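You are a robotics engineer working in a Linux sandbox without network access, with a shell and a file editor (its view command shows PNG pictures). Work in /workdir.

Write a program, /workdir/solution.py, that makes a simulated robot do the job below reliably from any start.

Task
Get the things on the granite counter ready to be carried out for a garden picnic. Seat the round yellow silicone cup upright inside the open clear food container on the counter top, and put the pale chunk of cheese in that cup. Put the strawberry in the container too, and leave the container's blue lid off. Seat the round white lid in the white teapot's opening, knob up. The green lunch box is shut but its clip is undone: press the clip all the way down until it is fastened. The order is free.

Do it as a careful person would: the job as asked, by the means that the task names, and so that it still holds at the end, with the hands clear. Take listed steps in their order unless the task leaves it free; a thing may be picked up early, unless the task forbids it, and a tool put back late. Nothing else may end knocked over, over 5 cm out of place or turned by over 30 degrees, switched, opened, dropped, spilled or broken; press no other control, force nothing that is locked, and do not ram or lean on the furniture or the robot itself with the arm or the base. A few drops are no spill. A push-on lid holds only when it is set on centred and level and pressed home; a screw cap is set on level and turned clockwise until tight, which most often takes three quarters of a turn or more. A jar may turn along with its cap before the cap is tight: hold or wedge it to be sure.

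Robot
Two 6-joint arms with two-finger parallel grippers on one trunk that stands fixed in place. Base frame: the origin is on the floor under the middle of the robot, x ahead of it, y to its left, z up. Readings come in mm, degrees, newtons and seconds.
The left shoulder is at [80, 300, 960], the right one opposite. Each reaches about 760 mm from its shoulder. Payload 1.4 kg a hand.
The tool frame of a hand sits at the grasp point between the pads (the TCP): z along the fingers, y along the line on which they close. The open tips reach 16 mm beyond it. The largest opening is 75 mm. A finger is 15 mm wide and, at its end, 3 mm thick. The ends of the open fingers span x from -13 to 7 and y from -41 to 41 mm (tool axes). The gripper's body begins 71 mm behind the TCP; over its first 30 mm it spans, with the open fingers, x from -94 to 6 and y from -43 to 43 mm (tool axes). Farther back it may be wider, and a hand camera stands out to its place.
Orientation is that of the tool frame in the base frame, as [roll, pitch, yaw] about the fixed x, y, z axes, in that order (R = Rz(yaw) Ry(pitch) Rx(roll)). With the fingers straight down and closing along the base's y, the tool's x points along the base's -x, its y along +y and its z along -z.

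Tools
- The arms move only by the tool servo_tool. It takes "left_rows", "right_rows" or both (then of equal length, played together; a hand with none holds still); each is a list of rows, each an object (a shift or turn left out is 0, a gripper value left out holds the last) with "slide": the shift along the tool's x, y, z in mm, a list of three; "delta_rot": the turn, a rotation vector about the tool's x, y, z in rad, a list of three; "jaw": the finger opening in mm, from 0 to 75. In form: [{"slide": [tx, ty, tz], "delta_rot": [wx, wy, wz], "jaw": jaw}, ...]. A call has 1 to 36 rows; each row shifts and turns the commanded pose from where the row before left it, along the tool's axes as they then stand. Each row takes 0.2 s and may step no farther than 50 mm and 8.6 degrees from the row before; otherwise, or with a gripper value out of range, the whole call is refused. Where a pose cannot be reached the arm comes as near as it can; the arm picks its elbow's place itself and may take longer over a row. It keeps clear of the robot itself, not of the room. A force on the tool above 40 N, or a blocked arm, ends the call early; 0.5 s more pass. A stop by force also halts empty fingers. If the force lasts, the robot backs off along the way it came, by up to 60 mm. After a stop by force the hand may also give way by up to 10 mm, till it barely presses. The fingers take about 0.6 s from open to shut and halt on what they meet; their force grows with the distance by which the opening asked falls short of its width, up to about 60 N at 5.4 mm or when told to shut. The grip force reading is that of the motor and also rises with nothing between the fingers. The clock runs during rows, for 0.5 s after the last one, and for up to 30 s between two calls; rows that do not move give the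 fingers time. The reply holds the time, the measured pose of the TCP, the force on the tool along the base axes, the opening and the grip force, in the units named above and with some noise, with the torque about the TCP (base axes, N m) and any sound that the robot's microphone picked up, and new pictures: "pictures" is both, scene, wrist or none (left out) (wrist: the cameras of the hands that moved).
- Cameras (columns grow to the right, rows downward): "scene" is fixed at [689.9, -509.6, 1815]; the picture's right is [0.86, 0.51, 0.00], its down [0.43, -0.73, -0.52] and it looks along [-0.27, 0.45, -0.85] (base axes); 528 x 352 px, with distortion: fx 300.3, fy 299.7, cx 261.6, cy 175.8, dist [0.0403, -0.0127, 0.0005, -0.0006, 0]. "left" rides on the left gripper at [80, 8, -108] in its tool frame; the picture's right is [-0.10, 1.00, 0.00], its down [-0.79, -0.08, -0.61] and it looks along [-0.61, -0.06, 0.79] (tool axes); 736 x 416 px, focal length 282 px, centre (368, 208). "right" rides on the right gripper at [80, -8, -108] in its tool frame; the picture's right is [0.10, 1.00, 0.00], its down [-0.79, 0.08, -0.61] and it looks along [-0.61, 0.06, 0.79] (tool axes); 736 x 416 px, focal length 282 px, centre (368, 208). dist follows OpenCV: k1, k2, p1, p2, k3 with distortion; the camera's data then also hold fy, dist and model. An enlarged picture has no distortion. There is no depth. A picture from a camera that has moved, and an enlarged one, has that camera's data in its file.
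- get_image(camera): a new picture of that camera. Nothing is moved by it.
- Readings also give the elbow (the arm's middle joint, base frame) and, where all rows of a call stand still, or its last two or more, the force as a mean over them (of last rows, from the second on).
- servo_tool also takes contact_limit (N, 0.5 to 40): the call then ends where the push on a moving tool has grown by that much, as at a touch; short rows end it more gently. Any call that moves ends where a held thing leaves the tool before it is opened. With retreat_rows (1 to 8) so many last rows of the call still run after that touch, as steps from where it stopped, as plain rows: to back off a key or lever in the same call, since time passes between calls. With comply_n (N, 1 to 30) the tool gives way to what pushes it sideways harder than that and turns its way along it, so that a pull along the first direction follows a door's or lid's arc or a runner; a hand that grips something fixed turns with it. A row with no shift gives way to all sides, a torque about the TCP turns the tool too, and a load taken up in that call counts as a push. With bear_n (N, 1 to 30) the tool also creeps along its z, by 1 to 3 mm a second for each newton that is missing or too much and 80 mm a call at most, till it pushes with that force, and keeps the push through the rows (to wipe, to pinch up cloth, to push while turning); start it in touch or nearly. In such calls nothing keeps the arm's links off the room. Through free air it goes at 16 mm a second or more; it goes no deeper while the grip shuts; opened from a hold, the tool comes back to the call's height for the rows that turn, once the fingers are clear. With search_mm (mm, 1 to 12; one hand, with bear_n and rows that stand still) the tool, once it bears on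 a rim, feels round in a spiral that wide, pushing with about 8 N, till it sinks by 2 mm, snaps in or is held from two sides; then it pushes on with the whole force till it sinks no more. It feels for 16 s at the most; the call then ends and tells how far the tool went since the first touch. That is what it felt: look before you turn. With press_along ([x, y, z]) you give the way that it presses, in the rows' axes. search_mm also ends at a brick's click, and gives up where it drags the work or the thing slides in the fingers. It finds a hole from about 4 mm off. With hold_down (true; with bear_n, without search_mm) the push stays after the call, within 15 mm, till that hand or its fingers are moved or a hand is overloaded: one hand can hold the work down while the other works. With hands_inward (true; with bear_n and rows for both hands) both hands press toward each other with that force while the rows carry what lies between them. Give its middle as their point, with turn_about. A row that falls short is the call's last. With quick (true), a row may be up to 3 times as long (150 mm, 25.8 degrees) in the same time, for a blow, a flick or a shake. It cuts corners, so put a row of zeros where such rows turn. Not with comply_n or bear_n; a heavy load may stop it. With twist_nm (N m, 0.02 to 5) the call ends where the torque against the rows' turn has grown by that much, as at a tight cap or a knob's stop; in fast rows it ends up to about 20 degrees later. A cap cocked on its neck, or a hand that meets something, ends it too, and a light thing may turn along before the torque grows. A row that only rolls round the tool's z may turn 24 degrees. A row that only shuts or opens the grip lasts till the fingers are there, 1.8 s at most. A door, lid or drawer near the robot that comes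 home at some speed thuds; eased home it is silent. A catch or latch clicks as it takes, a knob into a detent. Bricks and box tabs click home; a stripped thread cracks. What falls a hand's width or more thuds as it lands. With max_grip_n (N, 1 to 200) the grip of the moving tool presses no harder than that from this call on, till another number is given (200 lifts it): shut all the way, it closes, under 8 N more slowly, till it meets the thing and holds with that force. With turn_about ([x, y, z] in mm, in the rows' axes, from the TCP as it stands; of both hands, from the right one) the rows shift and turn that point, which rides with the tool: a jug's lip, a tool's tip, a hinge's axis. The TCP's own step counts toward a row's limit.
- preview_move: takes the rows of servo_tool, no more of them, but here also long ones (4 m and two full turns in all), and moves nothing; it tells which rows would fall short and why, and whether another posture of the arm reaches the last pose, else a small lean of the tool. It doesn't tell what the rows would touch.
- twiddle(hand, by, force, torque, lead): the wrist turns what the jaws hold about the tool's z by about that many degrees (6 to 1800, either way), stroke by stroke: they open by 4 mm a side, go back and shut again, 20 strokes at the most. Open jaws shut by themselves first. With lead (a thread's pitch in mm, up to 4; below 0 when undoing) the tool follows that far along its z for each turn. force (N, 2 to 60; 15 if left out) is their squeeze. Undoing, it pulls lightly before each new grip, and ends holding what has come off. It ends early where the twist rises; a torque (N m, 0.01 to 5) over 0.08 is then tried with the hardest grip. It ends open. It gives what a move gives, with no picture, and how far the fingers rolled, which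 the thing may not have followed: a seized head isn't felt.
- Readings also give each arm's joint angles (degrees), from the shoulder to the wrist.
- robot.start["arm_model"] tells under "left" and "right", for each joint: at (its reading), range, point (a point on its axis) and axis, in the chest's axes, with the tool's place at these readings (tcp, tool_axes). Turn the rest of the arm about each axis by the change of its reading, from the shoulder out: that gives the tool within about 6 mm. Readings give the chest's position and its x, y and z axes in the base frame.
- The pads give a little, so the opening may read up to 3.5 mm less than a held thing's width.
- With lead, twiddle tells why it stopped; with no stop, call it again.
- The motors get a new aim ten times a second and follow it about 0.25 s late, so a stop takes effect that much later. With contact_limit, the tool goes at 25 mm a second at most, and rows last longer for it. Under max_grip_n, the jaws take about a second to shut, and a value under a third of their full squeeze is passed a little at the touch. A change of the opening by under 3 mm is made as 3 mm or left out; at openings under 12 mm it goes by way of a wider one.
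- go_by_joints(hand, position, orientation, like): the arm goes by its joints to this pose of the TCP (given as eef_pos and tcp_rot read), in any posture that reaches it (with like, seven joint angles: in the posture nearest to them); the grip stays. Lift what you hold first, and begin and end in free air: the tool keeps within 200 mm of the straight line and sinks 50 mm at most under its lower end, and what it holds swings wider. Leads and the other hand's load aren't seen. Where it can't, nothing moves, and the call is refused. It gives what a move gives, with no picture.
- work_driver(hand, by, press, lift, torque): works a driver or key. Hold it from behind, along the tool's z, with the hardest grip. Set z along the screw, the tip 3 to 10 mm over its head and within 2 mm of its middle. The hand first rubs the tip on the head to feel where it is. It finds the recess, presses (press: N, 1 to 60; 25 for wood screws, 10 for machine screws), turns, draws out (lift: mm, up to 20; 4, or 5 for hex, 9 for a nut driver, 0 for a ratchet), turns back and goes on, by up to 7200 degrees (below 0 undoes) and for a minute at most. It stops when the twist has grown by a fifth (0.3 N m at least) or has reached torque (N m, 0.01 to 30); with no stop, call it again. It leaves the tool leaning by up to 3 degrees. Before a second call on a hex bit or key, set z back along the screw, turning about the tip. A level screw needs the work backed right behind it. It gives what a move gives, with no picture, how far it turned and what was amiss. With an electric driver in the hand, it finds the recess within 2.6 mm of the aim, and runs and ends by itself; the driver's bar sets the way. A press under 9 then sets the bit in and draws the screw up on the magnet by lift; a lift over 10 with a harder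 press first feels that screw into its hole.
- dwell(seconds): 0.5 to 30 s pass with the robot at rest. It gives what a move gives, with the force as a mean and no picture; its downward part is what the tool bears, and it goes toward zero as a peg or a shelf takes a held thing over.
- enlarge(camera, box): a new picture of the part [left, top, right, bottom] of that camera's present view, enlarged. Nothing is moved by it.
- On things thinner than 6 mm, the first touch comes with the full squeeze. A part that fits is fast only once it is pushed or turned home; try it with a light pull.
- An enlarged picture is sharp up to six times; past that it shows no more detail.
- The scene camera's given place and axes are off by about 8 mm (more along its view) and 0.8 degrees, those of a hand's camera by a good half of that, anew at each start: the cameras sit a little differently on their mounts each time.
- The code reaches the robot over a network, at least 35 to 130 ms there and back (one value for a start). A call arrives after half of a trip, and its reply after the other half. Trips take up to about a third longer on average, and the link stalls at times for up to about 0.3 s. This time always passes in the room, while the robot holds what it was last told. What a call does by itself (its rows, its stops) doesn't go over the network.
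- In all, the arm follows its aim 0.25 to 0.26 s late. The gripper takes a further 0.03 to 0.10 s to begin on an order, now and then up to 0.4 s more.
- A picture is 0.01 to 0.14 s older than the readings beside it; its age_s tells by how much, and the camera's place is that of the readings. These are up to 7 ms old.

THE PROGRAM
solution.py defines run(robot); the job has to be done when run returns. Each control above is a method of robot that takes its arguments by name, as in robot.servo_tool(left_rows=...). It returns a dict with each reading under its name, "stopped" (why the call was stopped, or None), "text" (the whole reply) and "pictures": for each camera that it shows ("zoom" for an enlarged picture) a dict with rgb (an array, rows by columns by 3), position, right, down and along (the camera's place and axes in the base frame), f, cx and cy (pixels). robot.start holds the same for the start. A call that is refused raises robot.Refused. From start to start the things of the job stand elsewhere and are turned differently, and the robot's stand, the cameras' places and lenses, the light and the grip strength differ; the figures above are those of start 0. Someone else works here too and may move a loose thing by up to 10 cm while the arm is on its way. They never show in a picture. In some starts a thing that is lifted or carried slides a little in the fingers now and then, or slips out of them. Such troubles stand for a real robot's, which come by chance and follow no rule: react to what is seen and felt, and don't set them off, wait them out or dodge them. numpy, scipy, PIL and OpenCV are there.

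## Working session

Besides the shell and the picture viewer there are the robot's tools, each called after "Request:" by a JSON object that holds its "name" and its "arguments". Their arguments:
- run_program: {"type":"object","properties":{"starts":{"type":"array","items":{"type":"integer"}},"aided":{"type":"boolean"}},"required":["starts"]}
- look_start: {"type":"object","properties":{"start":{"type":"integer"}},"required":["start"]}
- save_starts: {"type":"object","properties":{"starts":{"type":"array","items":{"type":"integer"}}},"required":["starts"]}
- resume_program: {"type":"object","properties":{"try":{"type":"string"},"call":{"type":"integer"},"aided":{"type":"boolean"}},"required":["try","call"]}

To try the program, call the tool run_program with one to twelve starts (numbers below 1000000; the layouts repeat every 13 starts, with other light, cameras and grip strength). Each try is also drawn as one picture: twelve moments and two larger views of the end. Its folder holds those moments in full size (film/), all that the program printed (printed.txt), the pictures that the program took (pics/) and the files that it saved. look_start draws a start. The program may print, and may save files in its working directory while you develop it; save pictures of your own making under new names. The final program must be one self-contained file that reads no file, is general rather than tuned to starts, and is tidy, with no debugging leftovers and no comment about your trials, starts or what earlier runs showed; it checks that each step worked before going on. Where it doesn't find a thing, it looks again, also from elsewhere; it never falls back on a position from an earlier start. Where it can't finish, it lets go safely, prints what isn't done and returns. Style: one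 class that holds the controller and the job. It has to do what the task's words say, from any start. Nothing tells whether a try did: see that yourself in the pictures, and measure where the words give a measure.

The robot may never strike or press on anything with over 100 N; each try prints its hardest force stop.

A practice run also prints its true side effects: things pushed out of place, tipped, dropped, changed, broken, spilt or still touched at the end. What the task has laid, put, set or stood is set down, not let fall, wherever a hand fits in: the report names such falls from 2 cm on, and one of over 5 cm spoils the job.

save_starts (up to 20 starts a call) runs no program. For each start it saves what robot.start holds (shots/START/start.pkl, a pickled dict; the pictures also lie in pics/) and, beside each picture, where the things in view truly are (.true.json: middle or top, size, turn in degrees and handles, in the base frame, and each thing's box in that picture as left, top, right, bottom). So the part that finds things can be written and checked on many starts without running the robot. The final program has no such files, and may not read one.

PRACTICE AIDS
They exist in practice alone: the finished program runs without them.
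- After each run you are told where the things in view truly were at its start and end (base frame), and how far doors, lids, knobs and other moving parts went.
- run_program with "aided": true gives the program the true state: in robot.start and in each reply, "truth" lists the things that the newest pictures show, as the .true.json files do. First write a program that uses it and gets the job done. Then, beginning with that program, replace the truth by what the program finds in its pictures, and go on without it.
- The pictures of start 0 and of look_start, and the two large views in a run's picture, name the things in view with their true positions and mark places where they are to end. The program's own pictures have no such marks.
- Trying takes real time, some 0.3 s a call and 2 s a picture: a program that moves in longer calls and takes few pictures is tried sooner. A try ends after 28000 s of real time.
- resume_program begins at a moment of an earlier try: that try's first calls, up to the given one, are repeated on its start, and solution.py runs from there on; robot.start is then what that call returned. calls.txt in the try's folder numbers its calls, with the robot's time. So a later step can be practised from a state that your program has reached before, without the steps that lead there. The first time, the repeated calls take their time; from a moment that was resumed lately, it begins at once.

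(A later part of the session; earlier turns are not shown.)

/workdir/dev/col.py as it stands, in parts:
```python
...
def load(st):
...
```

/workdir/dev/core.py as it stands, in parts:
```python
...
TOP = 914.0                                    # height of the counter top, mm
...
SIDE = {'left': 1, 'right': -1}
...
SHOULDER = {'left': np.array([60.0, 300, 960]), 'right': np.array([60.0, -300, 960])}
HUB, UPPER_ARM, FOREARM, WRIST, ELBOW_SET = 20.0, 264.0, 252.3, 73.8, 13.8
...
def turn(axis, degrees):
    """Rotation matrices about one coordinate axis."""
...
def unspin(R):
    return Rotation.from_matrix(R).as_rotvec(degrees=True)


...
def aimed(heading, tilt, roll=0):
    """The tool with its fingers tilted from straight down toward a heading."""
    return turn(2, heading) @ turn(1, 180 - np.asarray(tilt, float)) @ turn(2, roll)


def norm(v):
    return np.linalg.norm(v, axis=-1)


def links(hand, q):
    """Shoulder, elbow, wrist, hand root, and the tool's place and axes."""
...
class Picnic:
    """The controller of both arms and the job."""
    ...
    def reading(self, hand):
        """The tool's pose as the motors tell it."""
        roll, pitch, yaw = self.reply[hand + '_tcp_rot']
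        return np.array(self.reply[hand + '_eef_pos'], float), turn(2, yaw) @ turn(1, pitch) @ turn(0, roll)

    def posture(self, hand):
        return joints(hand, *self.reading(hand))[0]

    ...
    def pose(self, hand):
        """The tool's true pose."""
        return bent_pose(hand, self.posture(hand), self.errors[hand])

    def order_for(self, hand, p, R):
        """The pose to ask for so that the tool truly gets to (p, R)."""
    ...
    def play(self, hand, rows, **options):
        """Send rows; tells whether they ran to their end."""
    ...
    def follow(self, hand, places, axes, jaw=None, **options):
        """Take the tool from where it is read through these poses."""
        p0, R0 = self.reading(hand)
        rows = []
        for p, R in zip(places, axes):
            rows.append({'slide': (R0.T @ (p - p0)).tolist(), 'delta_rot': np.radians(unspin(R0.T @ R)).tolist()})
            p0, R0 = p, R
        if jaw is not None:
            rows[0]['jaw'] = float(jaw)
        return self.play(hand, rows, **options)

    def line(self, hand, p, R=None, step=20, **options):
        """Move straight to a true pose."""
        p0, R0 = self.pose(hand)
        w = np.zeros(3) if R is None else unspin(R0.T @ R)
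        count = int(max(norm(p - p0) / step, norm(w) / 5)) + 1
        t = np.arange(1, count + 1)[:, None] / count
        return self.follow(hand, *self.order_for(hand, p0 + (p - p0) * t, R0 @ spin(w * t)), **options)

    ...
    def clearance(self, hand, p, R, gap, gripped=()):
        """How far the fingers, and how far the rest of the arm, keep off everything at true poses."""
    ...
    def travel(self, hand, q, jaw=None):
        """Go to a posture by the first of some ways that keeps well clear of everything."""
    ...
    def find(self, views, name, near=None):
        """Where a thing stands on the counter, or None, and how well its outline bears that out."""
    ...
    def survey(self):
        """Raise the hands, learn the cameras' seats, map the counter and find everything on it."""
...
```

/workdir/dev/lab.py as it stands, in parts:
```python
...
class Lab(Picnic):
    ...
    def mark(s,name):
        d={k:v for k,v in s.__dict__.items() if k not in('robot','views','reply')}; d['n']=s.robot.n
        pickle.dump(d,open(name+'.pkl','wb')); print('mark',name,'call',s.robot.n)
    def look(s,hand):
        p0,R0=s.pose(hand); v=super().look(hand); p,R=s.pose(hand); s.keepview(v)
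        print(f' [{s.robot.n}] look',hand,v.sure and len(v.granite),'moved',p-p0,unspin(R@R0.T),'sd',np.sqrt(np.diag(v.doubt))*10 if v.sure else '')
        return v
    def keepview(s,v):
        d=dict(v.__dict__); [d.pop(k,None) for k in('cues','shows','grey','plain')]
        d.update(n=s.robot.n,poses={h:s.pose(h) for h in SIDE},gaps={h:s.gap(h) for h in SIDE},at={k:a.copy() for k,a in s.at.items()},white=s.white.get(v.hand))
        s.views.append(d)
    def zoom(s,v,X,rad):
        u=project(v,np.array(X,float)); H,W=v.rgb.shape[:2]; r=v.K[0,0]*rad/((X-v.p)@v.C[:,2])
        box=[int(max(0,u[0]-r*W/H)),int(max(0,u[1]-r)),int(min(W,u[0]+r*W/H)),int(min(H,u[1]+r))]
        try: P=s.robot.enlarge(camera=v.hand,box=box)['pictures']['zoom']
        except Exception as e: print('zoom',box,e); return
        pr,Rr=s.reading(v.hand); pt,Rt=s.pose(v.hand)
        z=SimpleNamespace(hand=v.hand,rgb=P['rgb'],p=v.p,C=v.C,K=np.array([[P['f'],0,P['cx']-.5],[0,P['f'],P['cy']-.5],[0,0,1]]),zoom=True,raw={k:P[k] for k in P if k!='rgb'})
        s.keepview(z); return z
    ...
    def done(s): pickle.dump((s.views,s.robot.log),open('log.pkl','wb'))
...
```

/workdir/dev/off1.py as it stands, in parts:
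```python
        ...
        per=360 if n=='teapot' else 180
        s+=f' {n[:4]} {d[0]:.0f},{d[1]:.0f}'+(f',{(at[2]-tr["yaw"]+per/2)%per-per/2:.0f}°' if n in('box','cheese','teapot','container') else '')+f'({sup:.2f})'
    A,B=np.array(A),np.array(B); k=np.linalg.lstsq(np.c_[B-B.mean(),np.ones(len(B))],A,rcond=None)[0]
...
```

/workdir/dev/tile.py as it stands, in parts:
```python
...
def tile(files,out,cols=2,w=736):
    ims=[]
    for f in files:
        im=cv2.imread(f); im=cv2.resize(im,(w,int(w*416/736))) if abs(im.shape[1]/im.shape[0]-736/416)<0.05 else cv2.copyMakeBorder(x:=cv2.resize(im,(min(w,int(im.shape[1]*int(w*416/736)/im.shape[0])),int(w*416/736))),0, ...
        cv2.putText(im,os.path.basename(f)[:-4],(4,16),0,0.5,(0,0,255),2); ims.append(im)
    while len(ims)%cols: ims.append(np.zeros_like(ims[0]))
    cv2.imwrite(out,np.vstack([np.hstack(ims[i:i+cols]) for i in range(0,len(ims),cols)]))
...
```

Request:
{"name": "resume_program", "arguments": {"try": "012_start0", "call": 46, "aided": true}}

```text
start 0: the program ran to its end; ended at 138 s after 64 calls; force stops 1, the hardest at 67 N; side effects: none; picture: runs/016_start0/film.png
truly, at the start (base frame, mm): muffin cup middle [577.0, 217.0, 930.0], turned -76.0 degrees; food container middle [566.0, 98.0, 943.0], turned -165.0 degrees; parmesan chunk middle [406.0, 77.0, 927.0], turned -130.0 degrees; strawberry middle [430.0, 295.0, 928.0], turned 155.0 degrees; teapot lid middle [408.0, -32.0, 934.0], turned -101.0 degrees; teapot middle [615.0, -295.0, 973.0], turned 179.0 degrees; lunch box clip middle [489.0, 383.0, 976.0], turned to 90.0 degrees (shut 0.0, open 90.0); dishwasher start button middle [376.0, -325.0, 835.0], slid to -0.0 (shut 0.0, open 3.0); lunch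 box middle [576.0, 383.0, 936.0], turned -90.0 degrees; lunch box lid middle [577.0, 385.0, 982.0], turned to -0.0 degrees (shut 0.0, open 105.0); narrow cabinet drawer middle [581.0, 387.0, 775.0], slid to 0.0 (shut 0.0, open 400.0); dishwasher door middle [405.0, -122.0, 489.0], turned to 0.0 degrees (shut 0.0, open 88.0)
truly, at the end (base frame, mm): muffin cup middle [577.0, 217.0, 930.0], turned -76.0 degrees; food container middle [566.0, 98.0, 943.0], turned -165.0 degrees; parmesan chunk middle [406.0, 77.0, 927.0], turned -130.0 degrees; strawberry middle [430.0, 295.0, 928.0], turned 155.0 degrees; teapot lid middle [408.0, -32.0, 934.0], turned -101.0 degrees; teapot middle [615.0, -295.0, 973.0], turned 179.0 degrees; lunch box clip middle [505.0, 383.0, 949.0], turned to -0.0 degrees (shut 0.0, open 90.0); lunch box lid middle [582.0, 385.0, 982.0], turned to -0.0 degrees (shut 0.0, open 105.0); lunch box middle [581.0, 383.0, 936.0], turned -90.0 degrees; lid middle [720.0, 73.0, 919.0], turned -90.0 degrees; cutting board middle [898.0, 410.0, 986.0], turned -90.0 degrees
truly, parts that move: lunch box clip turns from 0 (shut) to 90 (open) degrees: 90 at the start, -0 to 90 on the way, -0 at the end; dishwasher start button slides from 0 (shut) to 3 (open) mm: -0 at the start, -0 to -0 on the way, -0 at the end; lunch box lid turns from 0 (shut) to 105 (open) degrees: -0 at the start, -0 to -0 on the way, -0 at the end; narrow cabinet drawer slides from 0 (shut) to 400 (open) mm: 0 at the start, 0 to 0 on the way, 0 at the end; dishwasher door turns from 0 (shut) to 88 (open) degrees: 0 at the start, 0 to 0 on the way, 0 at the end
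.  2.4 3.7 0.3 0.2 0.3]
   truth lunch box clip [500.0, 383.0, 950.0]   3.8
   truth lunch box [578.0, 383.0, 936.0] -90.0 0 
clicks 0
 [76] look left 181 moved [-0.  -0.4  0.3] [-0.1  0.  -0. ] sd [2.6 2.2 2.3 0.3 0.4 0.3]
box [588.9 383.3  90.3] 0.5994863241539411
 [79] corner p [498.3 384.6 963.7] err [-1.4  0.7  2.1] [ 0.  -0.3 -0. ] F [0.5 0.9 5.3] gap 0.0 46.2  
 [81] v44 clicks 0 p [500.4 384.2 961.5] err [ 2.1 -0.5 -2.2] [-0.1  0.1  0.1] F [-10.3  -2.    8.3] gap 0.0 46.0  
 [82] look right 284 moved [-0.  0. -0.] [ 0. -0.  0.] sd [3.  2.4 3.8 0.3 0.2 0.3]
   truth lunch box clip [503.0, 383.0, 950.0]   3.8
   truth lunch box [580.0, 383.0, 936.0] -90.0 0 
clicks 0
 [85] look left 182 moved [ 0.1  0.  -0.2] [-0. -0.  0.] sd [2.6 2.2 2.2 0.3 0.3 0.3]
box [589.7 383.3  90.2] 0.6090249572067981
 [88] corner p [500.2 383.5 961.8] err [-0.3 -0.4  0.2] [-0.   0.1 -0.2] F [-8.1 -1.9 -3.9] gap 0.0 45.7  ['heard: click']
 [90] v52 clicks 1 p [501.1 385.  960.6] err [ 0.9  1.5 -1.2] [-0.2  0.3  0.1] F [-9.9 -1.7  7.1] gap 0.0 45.8  
 [91] look right 283 moved [ 0.1 -0.   0. ] [ 0.  0. -0.] sd [3.  2.4 3.8 0.3 0.2 0.3]
   truth lunch box clip [504.0, 383.0, 949.0]   -0.0
   truth lunch box [580.0, 383.0, 936.0] -90.0 0 
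clicks 1
 [94] look left 185 moved [ 0.1 -0.2  0. ] [ 0. -0. -0.] sd [2.5 2.1 2.2 0.3 0.3 0.3]
box [590.  383.6  90.2] 0.5865723497989602
 [97] corner p [499.8 383.8 962.6] err [-1.  -0.5  1. ] [ 0.2 -0.3 -0.1] F [-0.5  0.7  3.2] gap 0.0 46.1  
 [99] v62 clicks 1 p [501.4 384.5 960.7] err [ 1.6  0.7 -1.9] [-0.1  0.2 -0. ] F [-6.5 -0.5  8.5] gap 0.0 45.8  
 [100] look right 283 moved [-0.   0.1  0. ] [ 0. -0.  0.] sd [3.  2.4 3.8 0.4 0.2 0.3]
   truth lunch box clip [504.0, 383.0, 949.0]   -0.0
   truth lunch box [581.0, 383.0, 936.0] -90.0 0 
clicks 1
 [103] look left 186 moved [0.1 0.1 0. ] [-0. -0.  0.] sd [2.5 2.2 2.2 0.3 0.3 0.3]
box [590.4 383.4  90.2] 0.6056565203881824
 [106] corner p [499.8 384.7 961.9] err [-1.4  0.6  0.3] [ 0.  -0.3  0.1] F [ 2.1 -0.2  3.6] gap 0.0 45.5  
 [108] v75 clicks 1 p [500.7 385.  962.2] err [0.9 0.3 0.3] [-0.1 -0.2  0.1] F [-3.1 -1.6 -0.3] gap 0.0 45.8 stopped in row 2 (left hand): the force on the tool passed its limit at 67 N (the readings are from after the stop); the commanded pose is now the measured one 
 [109] look right 283 moved [ 0.1  0.1 -0.1] [-0. -0.  0.] sd [3.  2.4 3.8 0.4 0.2 0.3]
   truth lunch box clip [505.0, 383.0, 949.0]   -0.0
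   truth lunch box [581.0, 383.0, 936.0] -90.0 0 
clicks 1
```

```bash
cd /workdir; grep -v "look\|lunch box \[" runs/016_start0/printed.txt | head -22 | cut -c1-200
```

```text
box [586.3 383.4  90.2] 0.5790471152198153
 [52] corner p [495.5 383.9 963.5] err [-1.6 -0.2  1.9] [-0.2  0.2 -0. ] F [-1.2 -0.2  1.8] gap 0.0 45.6  
 [54] v26 clicks 0 p [496.6 383.5 961.6] err [ 1.  -0.4 -1.9] [-0.1  0.3 -0.1] F [-7.  -2.   8.5] gap 0.0 45.7  
   truth lunch box clip [499.0, 383.0, 950.0]   6.1
clicks 0
box [586.6 383.1  90.3] 0.5724743548873547
 [61] corner p [496.5 383.5 963.4] err [-1.  -0.3  1.8] [-0.2  0.2 -0.1] F [-2.4  1.   2.7] gap 0.0 45.5  
 [63] v32 clicks 0 p [496.9 383.8 961.8] err [ 0.4  0.3 -1.6] [-0.2  0.4  0.1] F [-6.3  0.3  9. ] gap 0.0 46.1  
   truth lunch box clip [499.0, 383.0, 950.0]   6.2
clicks 0
box [587.1 383.3  90.3] 0.5991355228434154
 [70] corner p [496.8 384.  963.6] err [-1.1  0.1  2. ] [0.1 0.2 0.2] F [5.  1.8 5.8] gap 0.0 46.1  
 [72] v38 clicks 0 p [498.2 383.8 961.1] err [ 1.4 -0.3 -2.5] [-0.4  0.3  0.3] F [-7.5 -1.3  9. ] gap 0.0 46.0  
   truth lunch box clip [500.0, 383.0, 950.0]   3.8
clicks 0
box [588.9 383.3  90.3] 0.5994863241539411
 [79] corner p [498.3 384.6 963.7] err [-1.4  0.7  2.1] [ 0.  -0.3 -0. ] F [0.5 0.9 5.3] gap 0.0 46.2  
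 [81] v44 clicks 0 p [500.4 384.2 961.5] err [ 2.1 -0.5 -2.2] [-0.1  0.1  0.1] F [-10.3  -2.    8.3] gap 0.0 46.0  
   truth lunch box clip [503.0, 383.0, 950.0]   3.8
clicks 0
box [589.7 383.3  90.2] 0.6090249572067981
 [88] corner p [500.2 383.5 961.8] err [-0.3 -0.4  0.2] [-0.   0.1 -0.2] F [-8.1 -1.9 -3.9] gap 0.0 45.7  ['heard: click']
```

```bash
cd /workdir; cat > solution.py <<'E'
import sys
sys.path.insert(0,'/workdir/dev')
from lab import *
def run(robot):
    c=Lab(robot,'/workdir/runs/012_start0/touch.pkl'); c.clicks=0
    try:
        h='left'; b=c.at['box']; piv=np.array([b[0]-71.6,b[1],TOP+54])
        def nod(mm,**kw):
            q0=c.posture(h); r=norm((c.reading(h)[0]-SHOULDER[h])[:2])-HUB
            P,Rr=links(h,q0+np.outer(np.degrees(np.array(mm)/r),[0,1,0,0,0,0]))[4:]
            return c.follow(h,P,Rr,**kw)
        vr=c.look('right')
        def st(tag):
            c.zoom(vr,piv-[8,0,12],25); r=c.robot.log[-1][3]
            print(tag,c.reply['t'],[(a['now']) for a in r['truth'] if a['name']=='lunch box clip'],c.clicks,c.pose(h)[0],c.reply['left_force'])
        st('start')
        nod([-22,-44,-66]); ok=nod(np.arange(66+26,0,-38)[::-1],quick=True); st('tap')
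        for i in range(3): c.play(h,[{}]*8); st('wait')
        nod([-25,-50,-75]); st('up')
        for i in range(3): c.play(h,[{}]*12); st('wait')
    finally: c.done()
E
```

```text
(no output)
```

Request:
{"name": "resume_program", "arguments": {"try": "016_start0", "call": 70, "aided": true}}

```text
start 0: the program ran to its end; ended at 120 s after 19 calls; force stops 0; side effects: none; picture: runs/017_start0/film.png
truly, at the start (base frame, mm): muffin cup middle [577.0, 217.0, 930.0], turned -76.0 degrees; food container middle [566.0, 98.0, 943.0], turned -165.0 degrees; parmesan chunk middle [406.0, 77.0, 927.0], turned -130.0 degrees; strawberry middle [430.0, 295.0, 928.0], turned 155.0 degrees; teapot lid middle [408.0, -32.0, 934.0], turned -101.0 degrees; teapot middle [615.0, -295.0, 973.0], turned 179.0 degrees; lunch box clip middle [489.0, 383.0, 976.0], turned to 90.0 degrees (shut 0.0, open 90.0); dishwasher start button middle [376.0, -325.0, 835.0], slid to -0.0 (shut 0.0, open 3.0); lunch box middle [576.0, 383.0, 936.0], turned -90.0 degrees; lunch box lid middle [577.0, 385.0, 982.0], turned to -0.0 degrees (shut 0.0, open 105.0); narrow cabinet drawer middle [581.0, 387.0, 775.0], slid to 0.0 (shut 0.0, open 400.0); dishwasher door middle [405.0, -122.0, 489.0], turned to 0.0 degrees (shut 0.0, open 88.0)
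truly, at the end (base frame, mm): muffin cup middle [577.0, 217.0, 930.0], turned -76.0 degrees; food container middle [566.0, 98.0, 943.0], turned -165.0 degrees; parmesan chunk middle [406.0, 77.0, 927.0], turned -130.0 degrees; strawberry middle [430.0, 295.0, 928.0], turned 155.0 degrees; teapot lid middle [408.0, -32.0, 934.0], turned -101.0 degrees; teapot middle [615.0, -295.0, 973.0], turned 179.0 degrees; lunch box clip middle [498.0, 383.0, 952.0], turned to 16.7 degrees (shut 0.0, open 90.0); lunch box lid middle [580.0, 385.0, 982.0], turned to -0.0 degrees (shut 0.0, open 105.0); lunch box middle [579.0, 383.0, 936.0], turned -90.0 degrees; lid middle [720.0, 73.0, 919.0], turned -90.0 degrees; cutting board middle [898.0, 410.0, 986.0], turned -90.0 degrees
truly, parts that move: lunch box clip turns from 0 (shut) to 90 (open) degrees: 90 at the start, 3.9 to 90 on the way, 16.7 at the end; dishwasher start button slides from 0 (shut) to 3 (open) mm: -0 at the start, -0 to -0 on the way, -0 at the end; lunch box lid turns from 0 (shut) to 105 (open) degrees: -0 at the start, -0 to -0 on the way, -0 at the end; narrow cabinet drawer slides from 0 (shut) to 400 (open) mm: 0 at the start, 0 to 0 on the way, 0 at the end; dishwasher door turns from 0 (shut) to 88 (open) degrees: 0 at the start, 0 to 0 on the way, 0 at the end
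 [47] look right 287 moved [-0.4  0.3 -0. ] [0.  0.  0.1] sd [3.  2.4 3.7 0.3 0.2 0.3]
start 98.7 [6.8] 0 [495.9 384.7 963.3] [4.5, 2.5, 5.7]
tap 101.9 [4.1] 0 [497.3 385.3 960.9] [-7.3, -1.1, 9.5]
wait 104.3 [4.0] 0 [497.3 385.4 960.8] [-7.0, -1.9, 9.0]
wait 106.7 [3.9] 0 [497.4 385.4 960.8] [-7.6, -1.6, 8.8]
wait 109.1 [3.9] 0 [497.5 385.4 960.8] [-6.2, -1.7, 9.1]
up 110.5 [16.7] 0 [492.6 384.  997. ] [1.8, -0.4, -1.0]
wait 113.7 [16.7] 0 [492.7 384.  997.2] [0.0, 0.0, -1.0]
wait 116.9 [16.7] 0 [492.8 384.  997.4] [-0.4, -0.4, -1.1]
wait 120.1 [16.7] 0 [492.6 384.1 997.8] [0.1, -0.5, -1.6]
```

```bash
cd /workdir
cat >> dev/core.py <<'E'

    # ---------------------------------------------------------------- the clip

    def nod(self, hand, drops, **options):
        """Move the tool down by so many mm (up, if below zero) with the shoulder alone, a way that repeats exactly."""
        lever = norm((self.reading(hand)[0] - SHOULDER[hand])[:2]) - HUB
        q = self.posture(hand) + np.outer(np.degrees(np.array(drops) / lever), [0, 1, 0, 0, 0, 0])
        return self.follow(hand, *links(hand, q)[4:], **options)

    def clip_way(self, R):
        """The tool's places that lead from over the open clip down into the corner of the shut clip's thumb tab."""
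        x, y, yaw = self.at['box']
        facing = turn(2, yaw % 180 - 90)
        angles, lifts = np.array([[0, 0, 0, 12, 24, 36, 48, 60, 72, 80, 83], [62, 28, 10, 11, 13, 14, 15, 15, 15, 13, 10.5]])
        tips = np.einsum('nij,nj->ni', turn(1, -angles), np.c_[np.full(11, -23), np.zeros(11), lifts]) + [-71.6, 0, 54]
        return tips @ facing.T + [x, y, TOP] - R @ [3, 0, 15.5]

    def clip_stance(self):
        """The hand, and its steepest stance, for pressing the clip."""
        choices = []
        for hand in SIDE:
            for tilt in range(16, 50, 3):
                for side in (1, -1):
                    R = aimed(self.at['box'][2] % 180 - 90, tilt, 90 * side) @ turn(1, -14.5)
                    way = self.clip_way(R)
                    axes = np.tile(R, (len(way), 1, 1))
                    slack = self.slack(hand, way, axes)[1].min()
                    room = np.minimum(*self.clearance(hand, way, axes, 0, ('box',))).min()
                    choices.append((tilt + 20 * max(4 - slack, 0) + 2 * max(15 - room, 0) - min(slack, 20) / 20, hand, R))
        return min(choices, key=lambda choice: choice[0])[1:]
E
cat > solution.py <<'E'
import sys
sys.path.insert(0,'/workdir/dev')
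from lab import *
def run(robot):
    c=Lab(robot)
    try:
        c.survey(); c.mark('surveyed')
        h,R=c.clip_stance(); way=c.clip_way(R); print(h,np.degrees(np.arccos(-R[2,2])),R[1,0],c.slack(h,way[0],R))
        c.travel(h,c.slack(h,way[0],R)[0],0)
        def now(): return [(a['now'] if 'now' in a else a['centre'][:2]) for a in c.robot.log[-1][3]['truth'] if a['name'] in('lunch box clip','lunch box')]
        for i,v in enumerate((42,49,56,63,70,77,77)):
            vw=Picnic.look(c,h); c.keepview(vw); at,sup=c.find([vw],'box',c.at['box']); print('box',at,f'{sup:.2f}',now(),end=' ')
            c.at['box']=at; way=c.clip_way(R)
            c.line(h,way[1],R); c.follow(h,*c.order_for(h,way[2:-2],np.tile(R,(len(way)-4,1,1)))); c.line(h,way[-2],R); c.line(h,way[-1],R)
            p0=c.pose(h)[0]; print('corner',p0-way[-1],c.clicks,end=' ')
            if not c.clicks:
                c.nod(h,[-22,-44,-66]); ok=c.nod(h,np.arange(66+22,0,-v)[::-1],quick=True); print(f'v{v}',c.pose(h)[0]-p0,c.clicks,ok,end=' ')
            c.nod(h,[-25,-50,-75]); print(c.clicks)
            if c.clicks: break
            c.line(h,way[0],R)
    finally: c.done()
E
```

```text
(no output)
```

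Request:
{"name": "run_program", "arguments": {"starts": [1,3,12,17,20], "aided": true}}

```text
start 1: the program ran to its end; ended at 86 s after 50 calls; force stops 0; side effects: none; picture: runs/018_start1/film.png
truly, at the start (base frame, mm): muffin cup middle [635.0, 82.0, 930.0], turned -5.0 degrees; food container middle [617.0, -63.0, 943.0], turned 173.0 degrees; parmesan chunk middle [506.0, -62.0, 927.0], turned 11.0 degrees; strawberry middle [440.0, 66.0, 928.0], turned -36.0 degrees; teapot lid middle [515.0, -283.0, 934.0], turned -9.0 degrees; teapot middle [749.0, -286.0, 973.0], turned -57.0 degrees; lunch box clip middle [539.0, 252.0, 976.0], turned to 90.0 degrees (shut 0.0, open 90.0); dishwasher start button middle [426.0, -575.0, 835.0], slid to -0.0 (shut 0.0, open 3.0); lunch box middle [626.0, 252.0, 936.0], turned -90.0 degrees; lunch box lid middle [627.0, 254.0, 982.0], turned to -0.0 degrees (shut 0.0, open 105.0); narrow cabinet drawer middle [631.0, 137.0, 775.0], slid to 0.0 (shut 0.0, open 400.0); dishwasher door middle [455.0, -372.0, 489.0], turned to 0.0 degrees (shut 0.0, open 88.0)
truly, at the end (base frame, mm): muffin cup middle [635.0, 82.0, 930.0], turned -5.0 degrees; food container middle [617.0, -63.0, 943.0], turned 173.0 degrees; parmesan chunk middle [506.0, -62.0, 927.0], turned 11.0 degrees; strawberry middle [440.0, 66.0, 928.0], turned -36.0 degrees; teapot lid middle [515.0, -283.0, 934.0], turned -9.0 degrees; teapot middle [749.0, -286.0, 973.0], turned -57.0 degrees; lunch box clip middle [567.0, 251.0, 949.0], turned to 0.0 degrees (shut 0.0, open 90.0); lunch box lid middle [644.0, 254.0, 982.0], turned to -0.0 degrees (shut 0.0, open 105.0); lunch box middle [643.0, 252.0, 936.0], turned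 -90.0 degrees; narrow cabinet drawer middle [631.0, 137.0, 775.0], slid to 0.0 (shut 0.0, open 400.0); dishwasher start button middle [426.0, -575.0, 835.0], slid to -0.0 (shut 0.0, open 3.0); lid middle [770.0, -58.0, 919.0], turned -90.0 degrees; cutting board middle [948.0, 160.0, 986.0], turned -90.0 degrees
truly, parts that move: lunch box clip turns from 0 (shut) to 90 (open) degrees: 90 at the start, 0 to 90 on the way, 0 at the end; dishwasher start button slides from 0 (shut) to 3 (open) mm: -0 at the start, -0 to -0 on the way, -0 at the end; lunch box lid turns from 0 (shut) to 105 (open) degrees: -0 at the start, -0 to -0 on the way, -0 at the end; narrow cabinet drawer slides from 0 (shut) to 400 (open) mm: 0 at the start, 0 to 0 on the way, 0 at the end; dishwasher door turns from 0 (shut) to 88 (open) degrees: 0 at the start, 0 to 0 on the way, 0 at the end; toaster cancel button slides from 0 (shut) to 3 (open) mm: -0 at the start, -0 to -0 on the way, -0 at the end; toaster dial turns from 0 (shut) to 240 (open) degrees: 120 at the start, 120 to 120 on the way, 120 at the end; toaster lever slides from 0 (shut) to 60 (open) mm: -0 at the start, -0 to -0 on the way, -0 at the end
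mark surveyed call 32
left 23.737179055666747 0.9670816129164905 (array([-6.3, 31.6, 51.6, 76.8, 12.9, 83.7]), np.float64(11.195742944404003))
box [634.2 251.5  89.3] 0.61 [90.0, [626.0, 252.0]] corner [-0.3 -0.1  2. ] 0 v42 [ 4.2 -0.4 -1.1] 0 True 0
box [638.3 251.5  89.5] 0.66 [7.2, [631.0, 252.0]] corner [-1.8  1.5  3.5] 0 v49 [ 2.1 -0.8 -9.1] 0 True 1

start 3: the program ran to its end; ended at 101 s after 68 calls; force stops 6, the hardest at 40 N; side effects: none; picture: runs/018_start3/film.png
truly, at the start (base frame, mm): muffin cup middle [531.0, 244.0, 930.0], turned -18.0 degrees; food container middle [662.0, 124.0, 943.0], turned 115.0 degrees; parmesan chunk middle [520.0, 51.0, 927.0], turned -31.0 degrees; strawberry middle [467.0, 134.0, 928.0], turned 0.0 degrees; teapot lid middle [419.0, -221.0, 934.0], turned -2.0 degrees; teapot middle [679.0, -236.0, 973.0], turned -53.0 degrees; lunch box clip middle [591.0, 360.0, 976.0], turned to 90.0 degrees (shut 0.0, open 90.0); dishwasher start button middle [326.0, -275.0, 835.0], slid to -0.0 (shut 0.0, open 3.0); narrow cabinet drawer middle [531.0, 437.0, 775.0], slid to 0.0 (shut 0.0, open 400.0); lunch box lid middle [679.0, 362.0, 982.0], turned to -0.0 degrees (shut 0.0, open 105.0); lunch box middle [678.0, 360.0, 936.0], turned -90.0 degrees
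truly, at the end (base frame, mm): muffin cup middle [531.0, 244.0, 930.0], turned -18.0 degrees; food container middle [662.0, 124.0, 943.0], turned 115.0 degrees; parmesan chunk middle [520.0, 51.0, 927.0], turned -31.0 degrees; strawberry middle [467.0, 134.0, 928.0], turned 0.0 degrees; teapot lid middle [419.0, -221.0, 934.0], turned -2.0 degrees; teapot middle [679.0, -236.0, 973.0], turned -53.0 degrees; lunch box clip middle [643.0, 363.0, 949.0], turned to 0.0 degrees (shut 0.0, open 90.0); lunch box lid middle [720.0, 362.0, 982.0], turned to -0.0 degrees (shut 0.0, open 105.0); lunch box middle [719.0, 360.0, 936.0], turned -93.0 degrees; cutting board middle [848.0, 460.0, 986.0], turned -90.0 degrees; wooden stove cover middle [882.0, 470.0, 1082.0], turned -90.0 degrees; lid middle [822.0, 50.0, 919.0], turned -90.0 degrees
truly, parts that move: lunch box clip turns from 0 (shut) to 90 (open) degrees: 90 at the start, 0 to 90 on the way, 0 at the end; dishwasher start button slides from 0 (shut) to 3 (open) mm: -0 at the start, -0 to -0 on the way, -0 at the end; narrow cabinet drawer slides from 0 (shut) to 400 (open) mm: 0 at the start, 0 to 0 on the way, 0 at the end; lunch box lid turns from 0 (shut) to 105 (open) degrees: -0 at the start, -0 to -0 on the way, -0 at the end; sink tip-out front turns from 0 (shut) to 38 (open) degrees: -0 at the start, -0 to -0 on the way, -0 at the end; garbage disposal switch turns from -24 (shut) to 24 (open) degrees: -24 at the start, -24 to -24 on the way, -24 at the end
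mark surveyed call 32
left 26.149018909028435 -0.9679877934335596 (array([  7.2,  41.7,  35.2,  75.2, -13.3, -84.4]), np.float64(9.007389670026384))
box [684.8 364.   89.7] 0.64 [90.0, [678.0, 360.0]] corner [0.1 0.8 2.2] 0 v42 [14.4  0.5 22.6] 0 True 0
box [703.6 364.6  89.4] 0.64 [7.1, [697.0, 361.0]] corner [4.9 1.  8.6] 0 v49 [ -2.   -0.3 -27. ] 0 True 0
box [722.8 363.6  87.2] 0.66 [7.2, [716.0, 360.0]] corner [-11.5  -0.3 -15.8] 0 v56 [4.9 0.8 5.2] 0 True 0
box [723.9 364.   86.9] 0.67 [7.2, [717.0, 360.0]] corner [-15.   -1.5 -12.9] 0 v63 [8.2 2.7 5.3] 0 True 1

start 12: the program ran to its end; ended at 101 s after 68 calls; force stops 0; side effects: none; picture: runs/018_start12/film.png
truly, at the start (base frame, mm): muffin cup middle [577.0, 188.0, 930.0], turned 142.0 degrees; food container middle [726.0, -9.0, 943.0], turned -11.0 degrees; parmesan chunk middle [602.0, 15.0, 927.0], turned 77.0 degrees; strawberry middle [629.0, 105.0, 928.0], turned -16.0 degrees; teapot lid middle [570.0, -153.0, 934.0], turned 100.0 degrees; teapot middle [721.0, -330.0, 973.0], turned 4.0 degrees; lunch box clip middle [639.0, 319.0, 976.0], turned to 90.0 degrees (shut 0.0, open 90.0); dishwasher start button middle [526.0, -275.0, 835.0], slid to -0.0 (shut 0.0, open 3.0); lunch box middle [726.0, 319.0, 936.0], turned -90.0 degrees; lunch box lid middle [727.0, 321.0, 982.0], turned to -0.0 degrees (shut 0.0, open 105.0); narrow cabinet drawer middle [731.0, 437.0, 775.0], slid to 0.0 (shut 0.0, open 400.0)
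truly, at the end (base frame, mm): muffin cup middle [577.0, 188.0, 930.0], turned 142.0 degrees; food container middle [726.0, -9.0, 943.0], turned -11.0 degrees; parmesan chunk middle [602.0, 15.0, 927.0], turned 77.0 degrees; strawberry middle [629.0, 105.0, 928.0], turned -16.0 degrees; teapot lid middle [570.0, -153.0, 934.0], turned 100.0 degrees; teapot middle [721.0, -330.0, 973.0], turned 4.0 degrees; lunch box clip middle [672.0, 320.0, 949.0], turned to -0.0 degrees (shut 0.0, open 90.0); lunch box lid middle [749.0, 322.0, 982.0], turned to -0.0 degrees (shut 0.0, open 105.0); lunch box middle [748.0, 320.0, 936.0], turned -90.0 degrees; narrow cabinet drawer middle [731.0, 437.0, 775.0], slid to 0.0 (shut 0.0, open 400.0); dishwasher start button middle [526.0, -275.0, 835.0], slid to -0.0 (shut 0.0, open 3.0); lid middle [870.0, 9.0, 919.0], turned -90.0 degrees; cutting board middle [1048.0, 460.0, 986.0], turned -90.0 degrees
truly, parts that move: lunch box clip turns from 0 (shut) to 90 (open) degrees: 90 at the start, 0 to 90 on the way, -0 at the end; dishwasher start button slides from 0 (shut) to 3 (open) mm: -0 at the start, -0 to -0 on the way, -0 at the end; lunch box lid turns from 0 (shut) to 105 (open) degrees: -0 at the start, -0 to -0 on the way, -0 at the end; narrow cabinet drawer slides from 0 (shut) to 400 (open) mm: 0 at the start, 0 to 0 on the way, 0 at the end
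mark surveyed call 32
left 33.91517864927838 -0.9689633954537297 (array([  2.9,  43.5,  36.3,  65.5, -11.5, -84.9]), np.float64(9.898385300055452))
box [733.8 318.9  89.8] 0.74 [90.0, [726.0, 319.0]] corner [ 0.4 -0.   2.2] 0 v42 [ 4.8  0.4 -1.1] 0 True 0
box [740.1 318.9  89.8] 0.77 [7.2, [733.0, 319.0]] corner [ 1.5 -0.6  2. ] 0 v49 [ 4.3 -0.2 -1.8] 0 True 0
box [746.7 319.4  89.9] 0.78 [9.8, [740.0, 320.0]] corner [-0.4 -0.2  2.3] 0 v56 [ 4.7  0.9 -6.8] 0 True 0
box [754.1 319.6  89.9] 0.79 [7.2, [747.0, 320.0]] corner [ 1.4  0.6 -1.8] 0 v63 [ 3.1 -0.1 -5.4] 1 True 1

start 17: the program ran to its end; ended at 75 s after 41 calls; force stops 0; side effects: none; picture: runs/018_start17/film.png
truly, at the start (base frame, mm): muffin cup middle [490.0, 100.0, 930.0], turned 100.0 degrees; food container middle [619.0, -80.0, 943.0], turned -85.0 degrees; parmesan chunk middle [432.0, -13.0, 927.0], turned 89.0 degrees; strawberry middle [509.0, -24.0, 928.0], turned 119.0 degrees; teapot lid middle [470.0, -195.0, 934.0], turned -55.0 degrees; teapot middle [698.0, -313.0, 973.0], turned -114.0 degrees; lunch box clip middle [539.0, 234.0, 976.0], turned to 90.0 degrees (shut 0.0, open 90.0); dishwasher start button middle [426.0, -475.0, 835.0], slid to -0.0 (shut 0.0, open 3.0); lunch box lid middle [627.0, 236.0, 982.0], turned to -0.0 degrees (shut 0.0, open 105.0); narrow cabinet drawer middle [631.0, 237.0, 775.0], slid to 0.0 (shut 0.0, open 400.0); dishwasher door middle [455.0, -272.0, 489.0], turned to 0.0 degrees (shut 0.0, open 88.0)
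truly, at the end (base frame, mm): muffin cup middle [490.0, 100.0, 930.0], turned 100.0 degrees; food container middle [619.0, -80.0, 943.0], turned -85.0 degrees; parmesan chunk middle [432.0, -13.0, 927.0], turned 89.0 degrees; teapot lid middle [470.0, -195.0, 934.0], turned -55.0 degrees; teapot middle [698.0, -313.0, 973.0], turned -114.0 degrees; lunch box clip middle [551.0, 234.0, 949.0], turned to 0.0 degrees (shut 0.0, open 90.0); lunch box lid middle [628.0, 236.0, 982.0], turned to -0.0 degrees (shut 0.0, open 105.0); lunch box middle [627.0, 234.0, 936.0], turned -90.0 degrees; dishwasher start button middle [426.0, -475.0, 835.0], slid to -0.0 (shut 0.0, open 3.0); lid middle [770.0, -76.0, 919.0], turned -90.0 degrees; cutting board middle [948.0, 260.0, 986.0], turned -90.0 degrees
truly, parts that move: lunch box clip turns from 0 (shut) to 90 (open) degrees: 90 at the start, 0 to 90 on the way, 0 at the end; dishwasher start button slides from 0 (shut) to 3 (open) mm: -0 at the start, -0 to -0 on the way, -0 at the end; lunch box lid turns from 0 (shut) to 105 (open) degrees: -0 at the start, -0 to -0 on the way, -0 at the end; narrow cabinet drawer slides from 0 (shut) to 400 (open) mm: 0 at the start, 0 to 0 on the way, 0 at the end; dishwasher door turns from 0 (shut) to 88 (open) degrees: 0 at the start, 0 to 0 on the way, 0 at the end; toaster cancel button slides from 0 (shut) to 3 (open) mm: -0 at the start, -0 to -0 on the way, -0 at the end
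mark surveyed call 32
left 21.464692254152943 0.9678016422198076 (array([-7.3, 36.9, 41.9, 83.3, 15.7, 81.6]), np.float64(4.665133726748607))
box [633.2 234.   89.7] 0.72 [90.0, [626.0, 234.0]] corner [-0.7 -0.3  2. ] 0 v42 [ 2.2 -1.7 -1.9] 0 True 1

start 20: the program ran to its end; ended at 92 s after 59 calls; force stops 0; side effects: none; picture: runs/018_start20/film.png
truly, at the start (base frame, mm): muffin cup middle [557.0, 131.0, 930.0], turned -97.0 degrees; food container middle [550.0, -13.0, 943.0], turned -90.0 degrees; parmesan chunk middle [451.0, -68.0, 927.0], turned 146.0 degrees; strawberry middle [409.0, 111.0, 928.0], turned 90.0 degrees; teapot lid middle [452.0, -312.0, 934.0], turned 179.0 degrees; teapot middle [646.0, -264.0, 973.0], turned -55.0 degrees; lunch box clip middle [489.0, 297.0, 976.0], turned to 90.0 degrees (shut 0.0, open 90.0); dishwasher start button middle [376.0, -275.0, 835.0], slid to -0.0 (shut 0.0, open 3.0); lunch box middle [576.0, 297.0, 936.0], turned -90.0 degrees; lunch box lid middle [577.0, 299.0, 982.0], turned to -0.0 degrees (shut 0.0, open 105.0); narrow cabinet drawer middle [581.0, 437.0, 775.0], slid to 0.0 (shut 0.0, open 400.0)
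truly, at the end (base frame, mm): muffin cup middle [557.0, 131.0, 930.0], turned -97.0 degrees; food container middle [550.0, -13.0, 943.0], turned -90.0 degrees; parmesan chunk middle [451.0, -68.0, 927.0], turned 146.0 degrees; strawberry middle [409.0, 111.0, 928.0], turned 90.0 degrees; teapot lid middle [452.0, -312.0, 934.0], turned 179.0 degrees; teapot middle [646.0, -264.0, 973.0], turned -55.0 degrees; lunch box clip middle [512.0, 297.0, 949.0], turned to 0.0 degrees (shut 0.0, open 90.0); lunch box lid middle [589.0, 299.0, 982.0], turned to -0.0 degrees (shut 0.0, open 105.0); lunch box middle [588.0, 297.0, 936.0], turned -90.0 degrees; lid middle [720.0, -13.0, 919.0], turned -90.0 degrees; cutting board middle [898.0, 460.0, 986.0], turned -90.0 degrees
truly, parts that move: lunch box clip turns from 0 (shut) to 90 (open) degrees: 90 at the start, 0 to 90 on the way, 0 at the end; dishwasher start button slides from 0 (shut) to 3 (open) mm: -0 at the start, -0 to -0 on the way, -0 at the end; lunch box lid turns from 0 (shut) to 105 (open) degrees: -0 at the start, -0 to -0 on the way, -0 at the end; narrow cabinet drawer slides from 0 (shut) to 400 (open) mm: 0 at the start, 0 to 0 on the way, 0 at the end
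mark surveyed call 32
left 21.464692254152943 0.9683343195234951 (array([-0.5, 22. , 64.9, 78.3, 14.4, 90.9]), np.float64(9.66433286825567))
box [583.3 298.6  90.3] 0.60 [90.0, [576.0, 297.0]] corner [-1.4 -0.3  1.5] 0 v42 [ 2.5  0.2 -1.8] 0 True 0
box [588.  298.5  90.3] 0.67 [19.7, [581.0, 297.0]] corner [-0.8  0.   1.5] 0 v49 [ 3.2 -1.1 -2. ] 0 True 0
box [590.8 298.7  90.4] 0.65 [12.9, [584.0, 297.0]] corner [-1.8 -0.3  1.7] 0 v56 [ 6.6  0.5 -2.2] 0 True 1
```

```bash
cd /workdir; cat > dev/showlog.py <<'E'
import pickle,sys,numpy as np
sys.path.insert(0,'/workdir/dev')
np.set_printoptions(suppress=True,precision=1,linewidth=220)
V,L=pickle.load(open(f'/workdir/runs/{sys.argv[1]}/log.pkl','rb')); a,b=int(sys.argv[2]),int(sys.argv[3])
for n,name,kw,r in L:
    if not a<=n<=b: continue
    ex=[l[:110] for l in r['text'].split('\n') if not any(l.startswith(w) for w in ('t:','left','right','chest','stops so','taken'))]
    h='left' if 'left_rows' in kw else 'right' if 'right_rows' in kw else None
    if h: print(n,h[0],len(kw[h+'_rows']),np.array(r[h+'_eef_pos']),np.delete(r[h+'_joint angles'],2),'F',np.array(r[h+'_force']),r[h+'_finger_gap'],r[h+'_gripper_force'],*ex)
    else: print(n,name,kw.get('camera',''),*ex)
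E
python3 dev/showlog.py 018_start3 33 68
```

```text
33 l 12 [ 586.   365.3 1052.4] [ -7.6  41.3  35.7  75.2 103.2  84.3] F [7.1 1.7 3. ] 0.0 38.6
34 get_image left
35 l 2 [ 591.3  366.5 1019.7] [ -7.6  37.9  49.6  64.7 103.2  84.3] F [10.7  1.3  5. ] 0.0 37.9
36 l 7 [586.7 366.1 978.4] [ -7.5  34.1  65.3  52.6 103.6  84.2] F [-3.3 -0.2  0. ] 0.0 38.6
37 l 1 [592.6 367.1 972. ] [ -7.5  35.6  64.3  52.1 103.6  83.8] F [-12.8  -2.3  -1.9] 0.0 38.6
38 l 1 [598.9 367.4 972.3] [ -7.5  37.4  61.3  53.3 103.6  83.8] F [-9.3 -1.1 -1.6] 0.0 38.6
39 l 3 [ 597.6  366.2 1027.7] [ -7.4  31.7  61.   52.8 103.6  84.2] F [ 3.7  1.  -0.8] 0.0 38.7
40 l 3 [612.6 367.9 996.5] [ -7.4  36.6  59.5  51.1 103.3  84.3] F [-12.2  -0.8   8.1] 0.0 38.7
41 l 3 [ 603.8  366.7 1007.6] [ -7.4  34.8  59.8  53.  103.5  84.3] F [-3.3 -1.4 -3.2] 0.0 38.2
42 l 3 [ 586.5  366.3 1074.5] [ -7.6  40.2  33.5  75.5 103.4  83.9] F [-12.5  -1.9  -7. ] 0.0 38.6
43 get_image left
44 l 3 [ 614.1  370.8 1026.4] [ -7.6  46.4  33.7  70.6 103.6  83.8] F [10.6  0.6  4.8] 0.0 39.1
45 l 7 [ 615.2  372.4 1000.7] [ -7.8  39.3  53.4  55.7 103.6  84. ] F [4.5 0.1 5.4] 0.0 38.8
46 l 1 [ 618.5  373.5 1000.1] [ -7.8  39.7  53.2  55.  103.6  84. ] F [-11.8  -1.3  -1.9] 0.0 38.8
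47 l 1 [ 629.2  374.2 1000.2] [ -7.8  41.8  50.2  54.7 103.6  83.9] F [-4.9 -1.   2.6] 0.0 38.2
48 l 3 [ 624.2  374.8 1034.1] [ -7.8  38.6  49.5  55.6 103.8  83.9] F [12.9  0.3  4.5] 0.0 39.0
49 l 2 [628.7 374.8 972.3] [ -7.7  44.6  50.   55.2 104.   83.9] F [-5.6 -0.5  1.7] 0.0 38.7
50 l 3 [ 624.7  374.5 1017.4] [ -7.8  39.7  50.4  55.3 103.9  83.9] F [-5.6 -0.6 -3.4] 0.0 38.5
51 l 3 [ 614.   372.5 1075.9] [ -7.7  48.6  19.6  77.3 103.9  83.9] F [-6.8 -0.7 -2.4] 0.0 38.6
52 get_image left
53 l 2 [ 627.5  374.4 1075.6] [ -7.7  49.3  20.1  73.7 103.9  83.9] F [-6.8 -1.1 -3.5] 0.0 38.4
54 l 7 [ 624.4  374.  1021.3] [ -7.8  51.8  25.   73.8 103.7  84. ] F [-28.7  -3.2 -16.5] 0.0 38.4
55 l 2 [ 625.7  373.6 1001.2] [ -7.7  53.3  26.   73.2 103.9  83.9] F [7.4 1.2 1.6] 0.0 0.1 stopped in row 1 (left hand): the force on the tool passed its limit at 40 N (the readings are from after the 
56 l 2 [638.5 376.1 983.9] [ -7.8  56.1  25.2  70.7 103.7  84.1] F [9.9 0.7 0.5] 0.0 0.1 stopped in row 2 (left hand): the force on the tool passed its limit at 40 N (the readings are from after the 
57 l 3 [ 631.7  375.  1048.6] [ -7.8  49.1  25.9  70.4 103.6  84.1] F [4.9 0.4 1. ] 0.0 0.1
58 l 2 [643.3 376.7 990.4] [ -7.8  56.3  24.1  70.1 103.6  84.1] F [-3.5  0.7  0.8] 0.0 0.3
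59 l 3 [ 633.8  375.5 1031.8] [ -7.9  51.1  25.4  70.8 103.6  84. ] F [11.3  1.2  3.1] 0.0 0.1
60 l 3 [ 631.5  375.4 1039.5] [ -7.8  50.9  24.2  71.9 103.6  84. ] F [-25.3  -3.6 -15.1] 0.0 0.0
61 get_image left
62 l 1 [ 625.7  374.8 1025.2] [ -7.9  52.2  23.6  74.1 103.5  84. ] F [-26.7  -4.2 -14. ] 0.0 0.0
63 l 7 [ 628.8  374.8 1001.1] [ -7.8  52.9  27.2  71.7 103.6  84.1] F [9.4 1.8 3.9] 0.0 0.0 stopped in row 2 (left hand): the force on the tool passed its limit at 40 N (the readings are from after the 
64 l 2 [633.2 374.4 979.5] [ -7.8  56.1  25.6  71.9 103.6  84. ] F [2.8 0.3 0.1] 0.0 0.2 stopped in row 2 (left hand): the force on the tool passed its limit at 40 N (the readings are from after the 
65 l 2 [638.1 374.8 983.4] [ -7.7  55.9  25.7  70.6 103.6  84.2] F [7.1 1.  1.9] 0.0 0.0 stopped in row 2 (left hand): the force on the tool passed its limit at 40 N (the readings are from after the 
66 l 3 [ 630.6  373.8 1058.8] [ -7.7  48.2  25.9  70.3 103.6  84.2] F [4.1 0.3 3.4] 0.0 0.0
67 l 2 [645.6 377.3 990.3] [ -7.9  55.2  26.6  68.  103.5  84.3] F [-5.8 -1.1 -1.5] 0.0 0.1
68 l 3 [627.  373.8 981. ] [ -7.8  55.4  26.2  73.1 103.5  84. ] F [12.5  2.   2.2] 0.0 0.0 heard: click stopped in row 3 (left hand): the force on the tool passed its limit at 40 N (the readings are from after the 
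```

View /workdir/runs/018_start3/film.png

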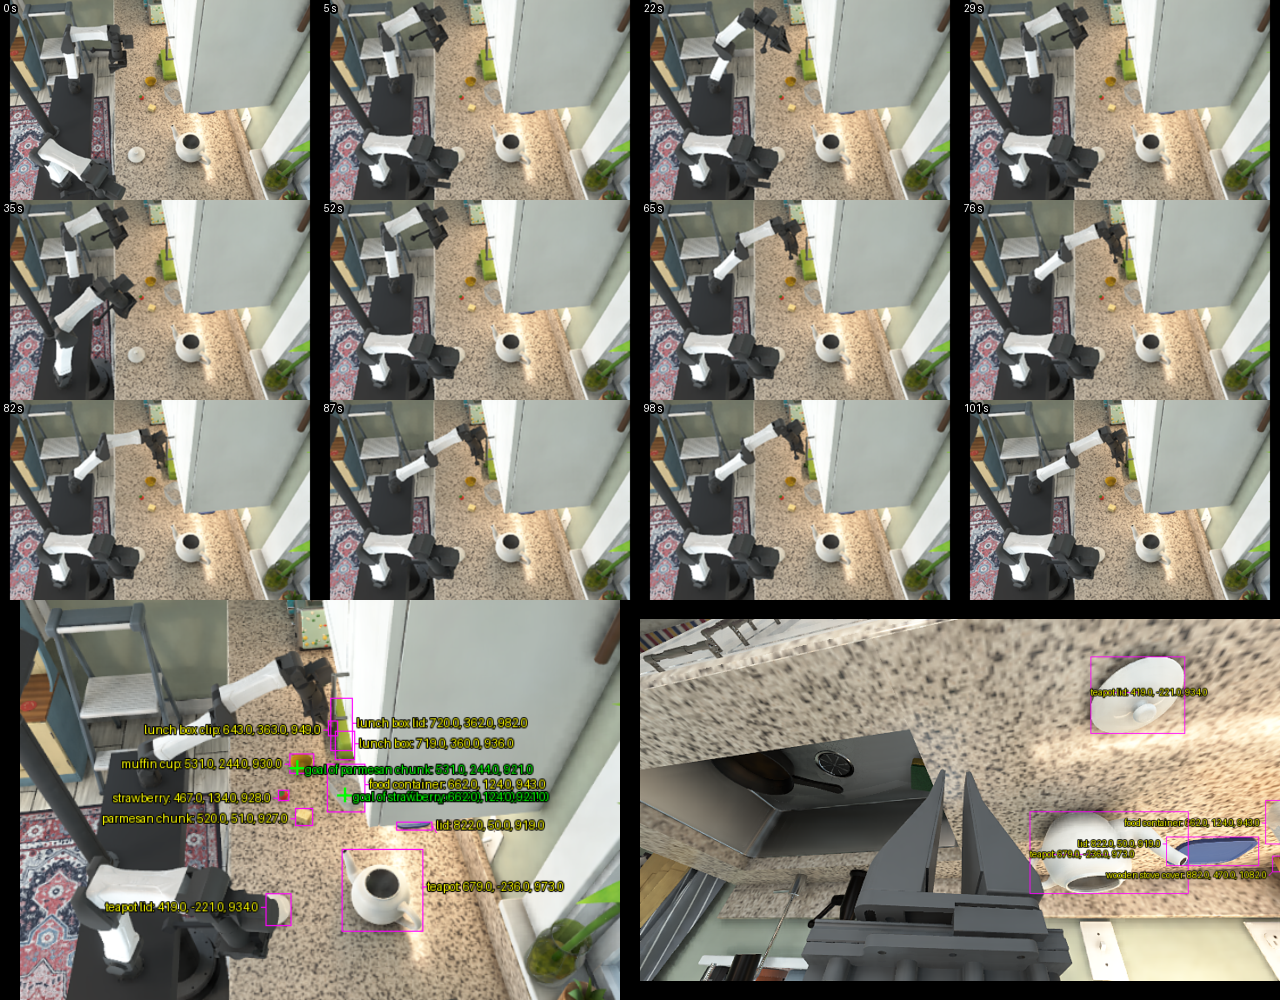

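```bash
cd /workdir
cat > solution.py <<'E'
import sys
sys.path.insert(0,'/workdir/dev')
from lab import *
K=np.array([80,80,80,10,10,10.])
def run(robot):
    c=Lab(robot,'/workdir/runs/012_start0/touch.pkl'); c.clicks=0
    try:
        b=c.at['box']; piv=np.array([b[0]-71.6,b[1],TOP+54]); h='left'
        vr=c.look('right')
        c.nod(h,[-25,-50,-75])
        R=aimed(0,38,90)@turn(1,-14.5); gap=66
        s=np.sign(R[0,1]); B=np.array([3,-s*(gap/2+1.2),15.5]); A=np.array([3,s*gap/2,15.5])
        corner=piv+[-13,0,-21]
        c.line(h,corner-R@B+[-15,0,45],R,jaw=gap); v=c.look(h); at,sup=c.find([v],'box',b); print(at-b,sup)
        corner[:2]+=at[:2]-b[:2]
        for d in ([-6,0,18],[-2,0,5],[0,0,0]): c.line(h,corner-R@B+d,R)
        p0,R0=c.pose(h); q0=c.posture(h)
        def st(tag):
            p,Rn=c.pose(h); c.zoom(vr,piv+[15,0,0],60); r=c.robot.log[-1][3]
            print(tag,[(a['now'] if 'now' in a else (a['centre'][0],a['tilt'])) for a in r['truth'] if a['name'] in('lunch box clip','lunch box')],c.clicks,'B',p+Rn@B-piv,'A',p+Rn@A-piv,np.array(c.reply['left_force']),np.array(c.reply['left_moment'])*10,c.reply['stopped'] or '')
        st('start')
        P,Rr=links(h,q0+np.vstack([np.zeros(6),np.eye(6)*.1]))[4:]
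        JA,JB=(((P+Rr@X)[1:]-(P+Rr@X)[0])/np.radians(.1)/1000 for X in (A,B))
        last=q0
        def to(q):
            nonlocal last
            P,Rr=links(h,np.linspace(last,q,4))[4:]; last=q
            rows=[{'slide':(Rr[i].T@(P[i+1]-P[i])).tolist(),'delta_rot':np.radians(unspin(Rr[i].T@Rr[i+1])).tolist()} for i in range(3)]
            return c.play(h,rows+[{},{}])
        done=[]
        for D in (6,12,17,22,26,30,33):
            FB=np.array([.45*D,0,-.72*D]); FA=np.array([-.16*D,0,-.28*D]); q=q0+np.degrees((JA@FA+JB@FB)/K)
            ok=to(q); done.append(q); st(f'D{D} {q-q0}')
            if c.clicks or not ok or norm(c.pose(h)[0]-p0)>30: break
        if ok:
            for q in done[-2::-1]+[q0]: to(q)
        st('rel')
        c.line(h,p0+[-30,0,70],R0); st('up')
    finally: c.done()
E
```

```text
(no output)
```

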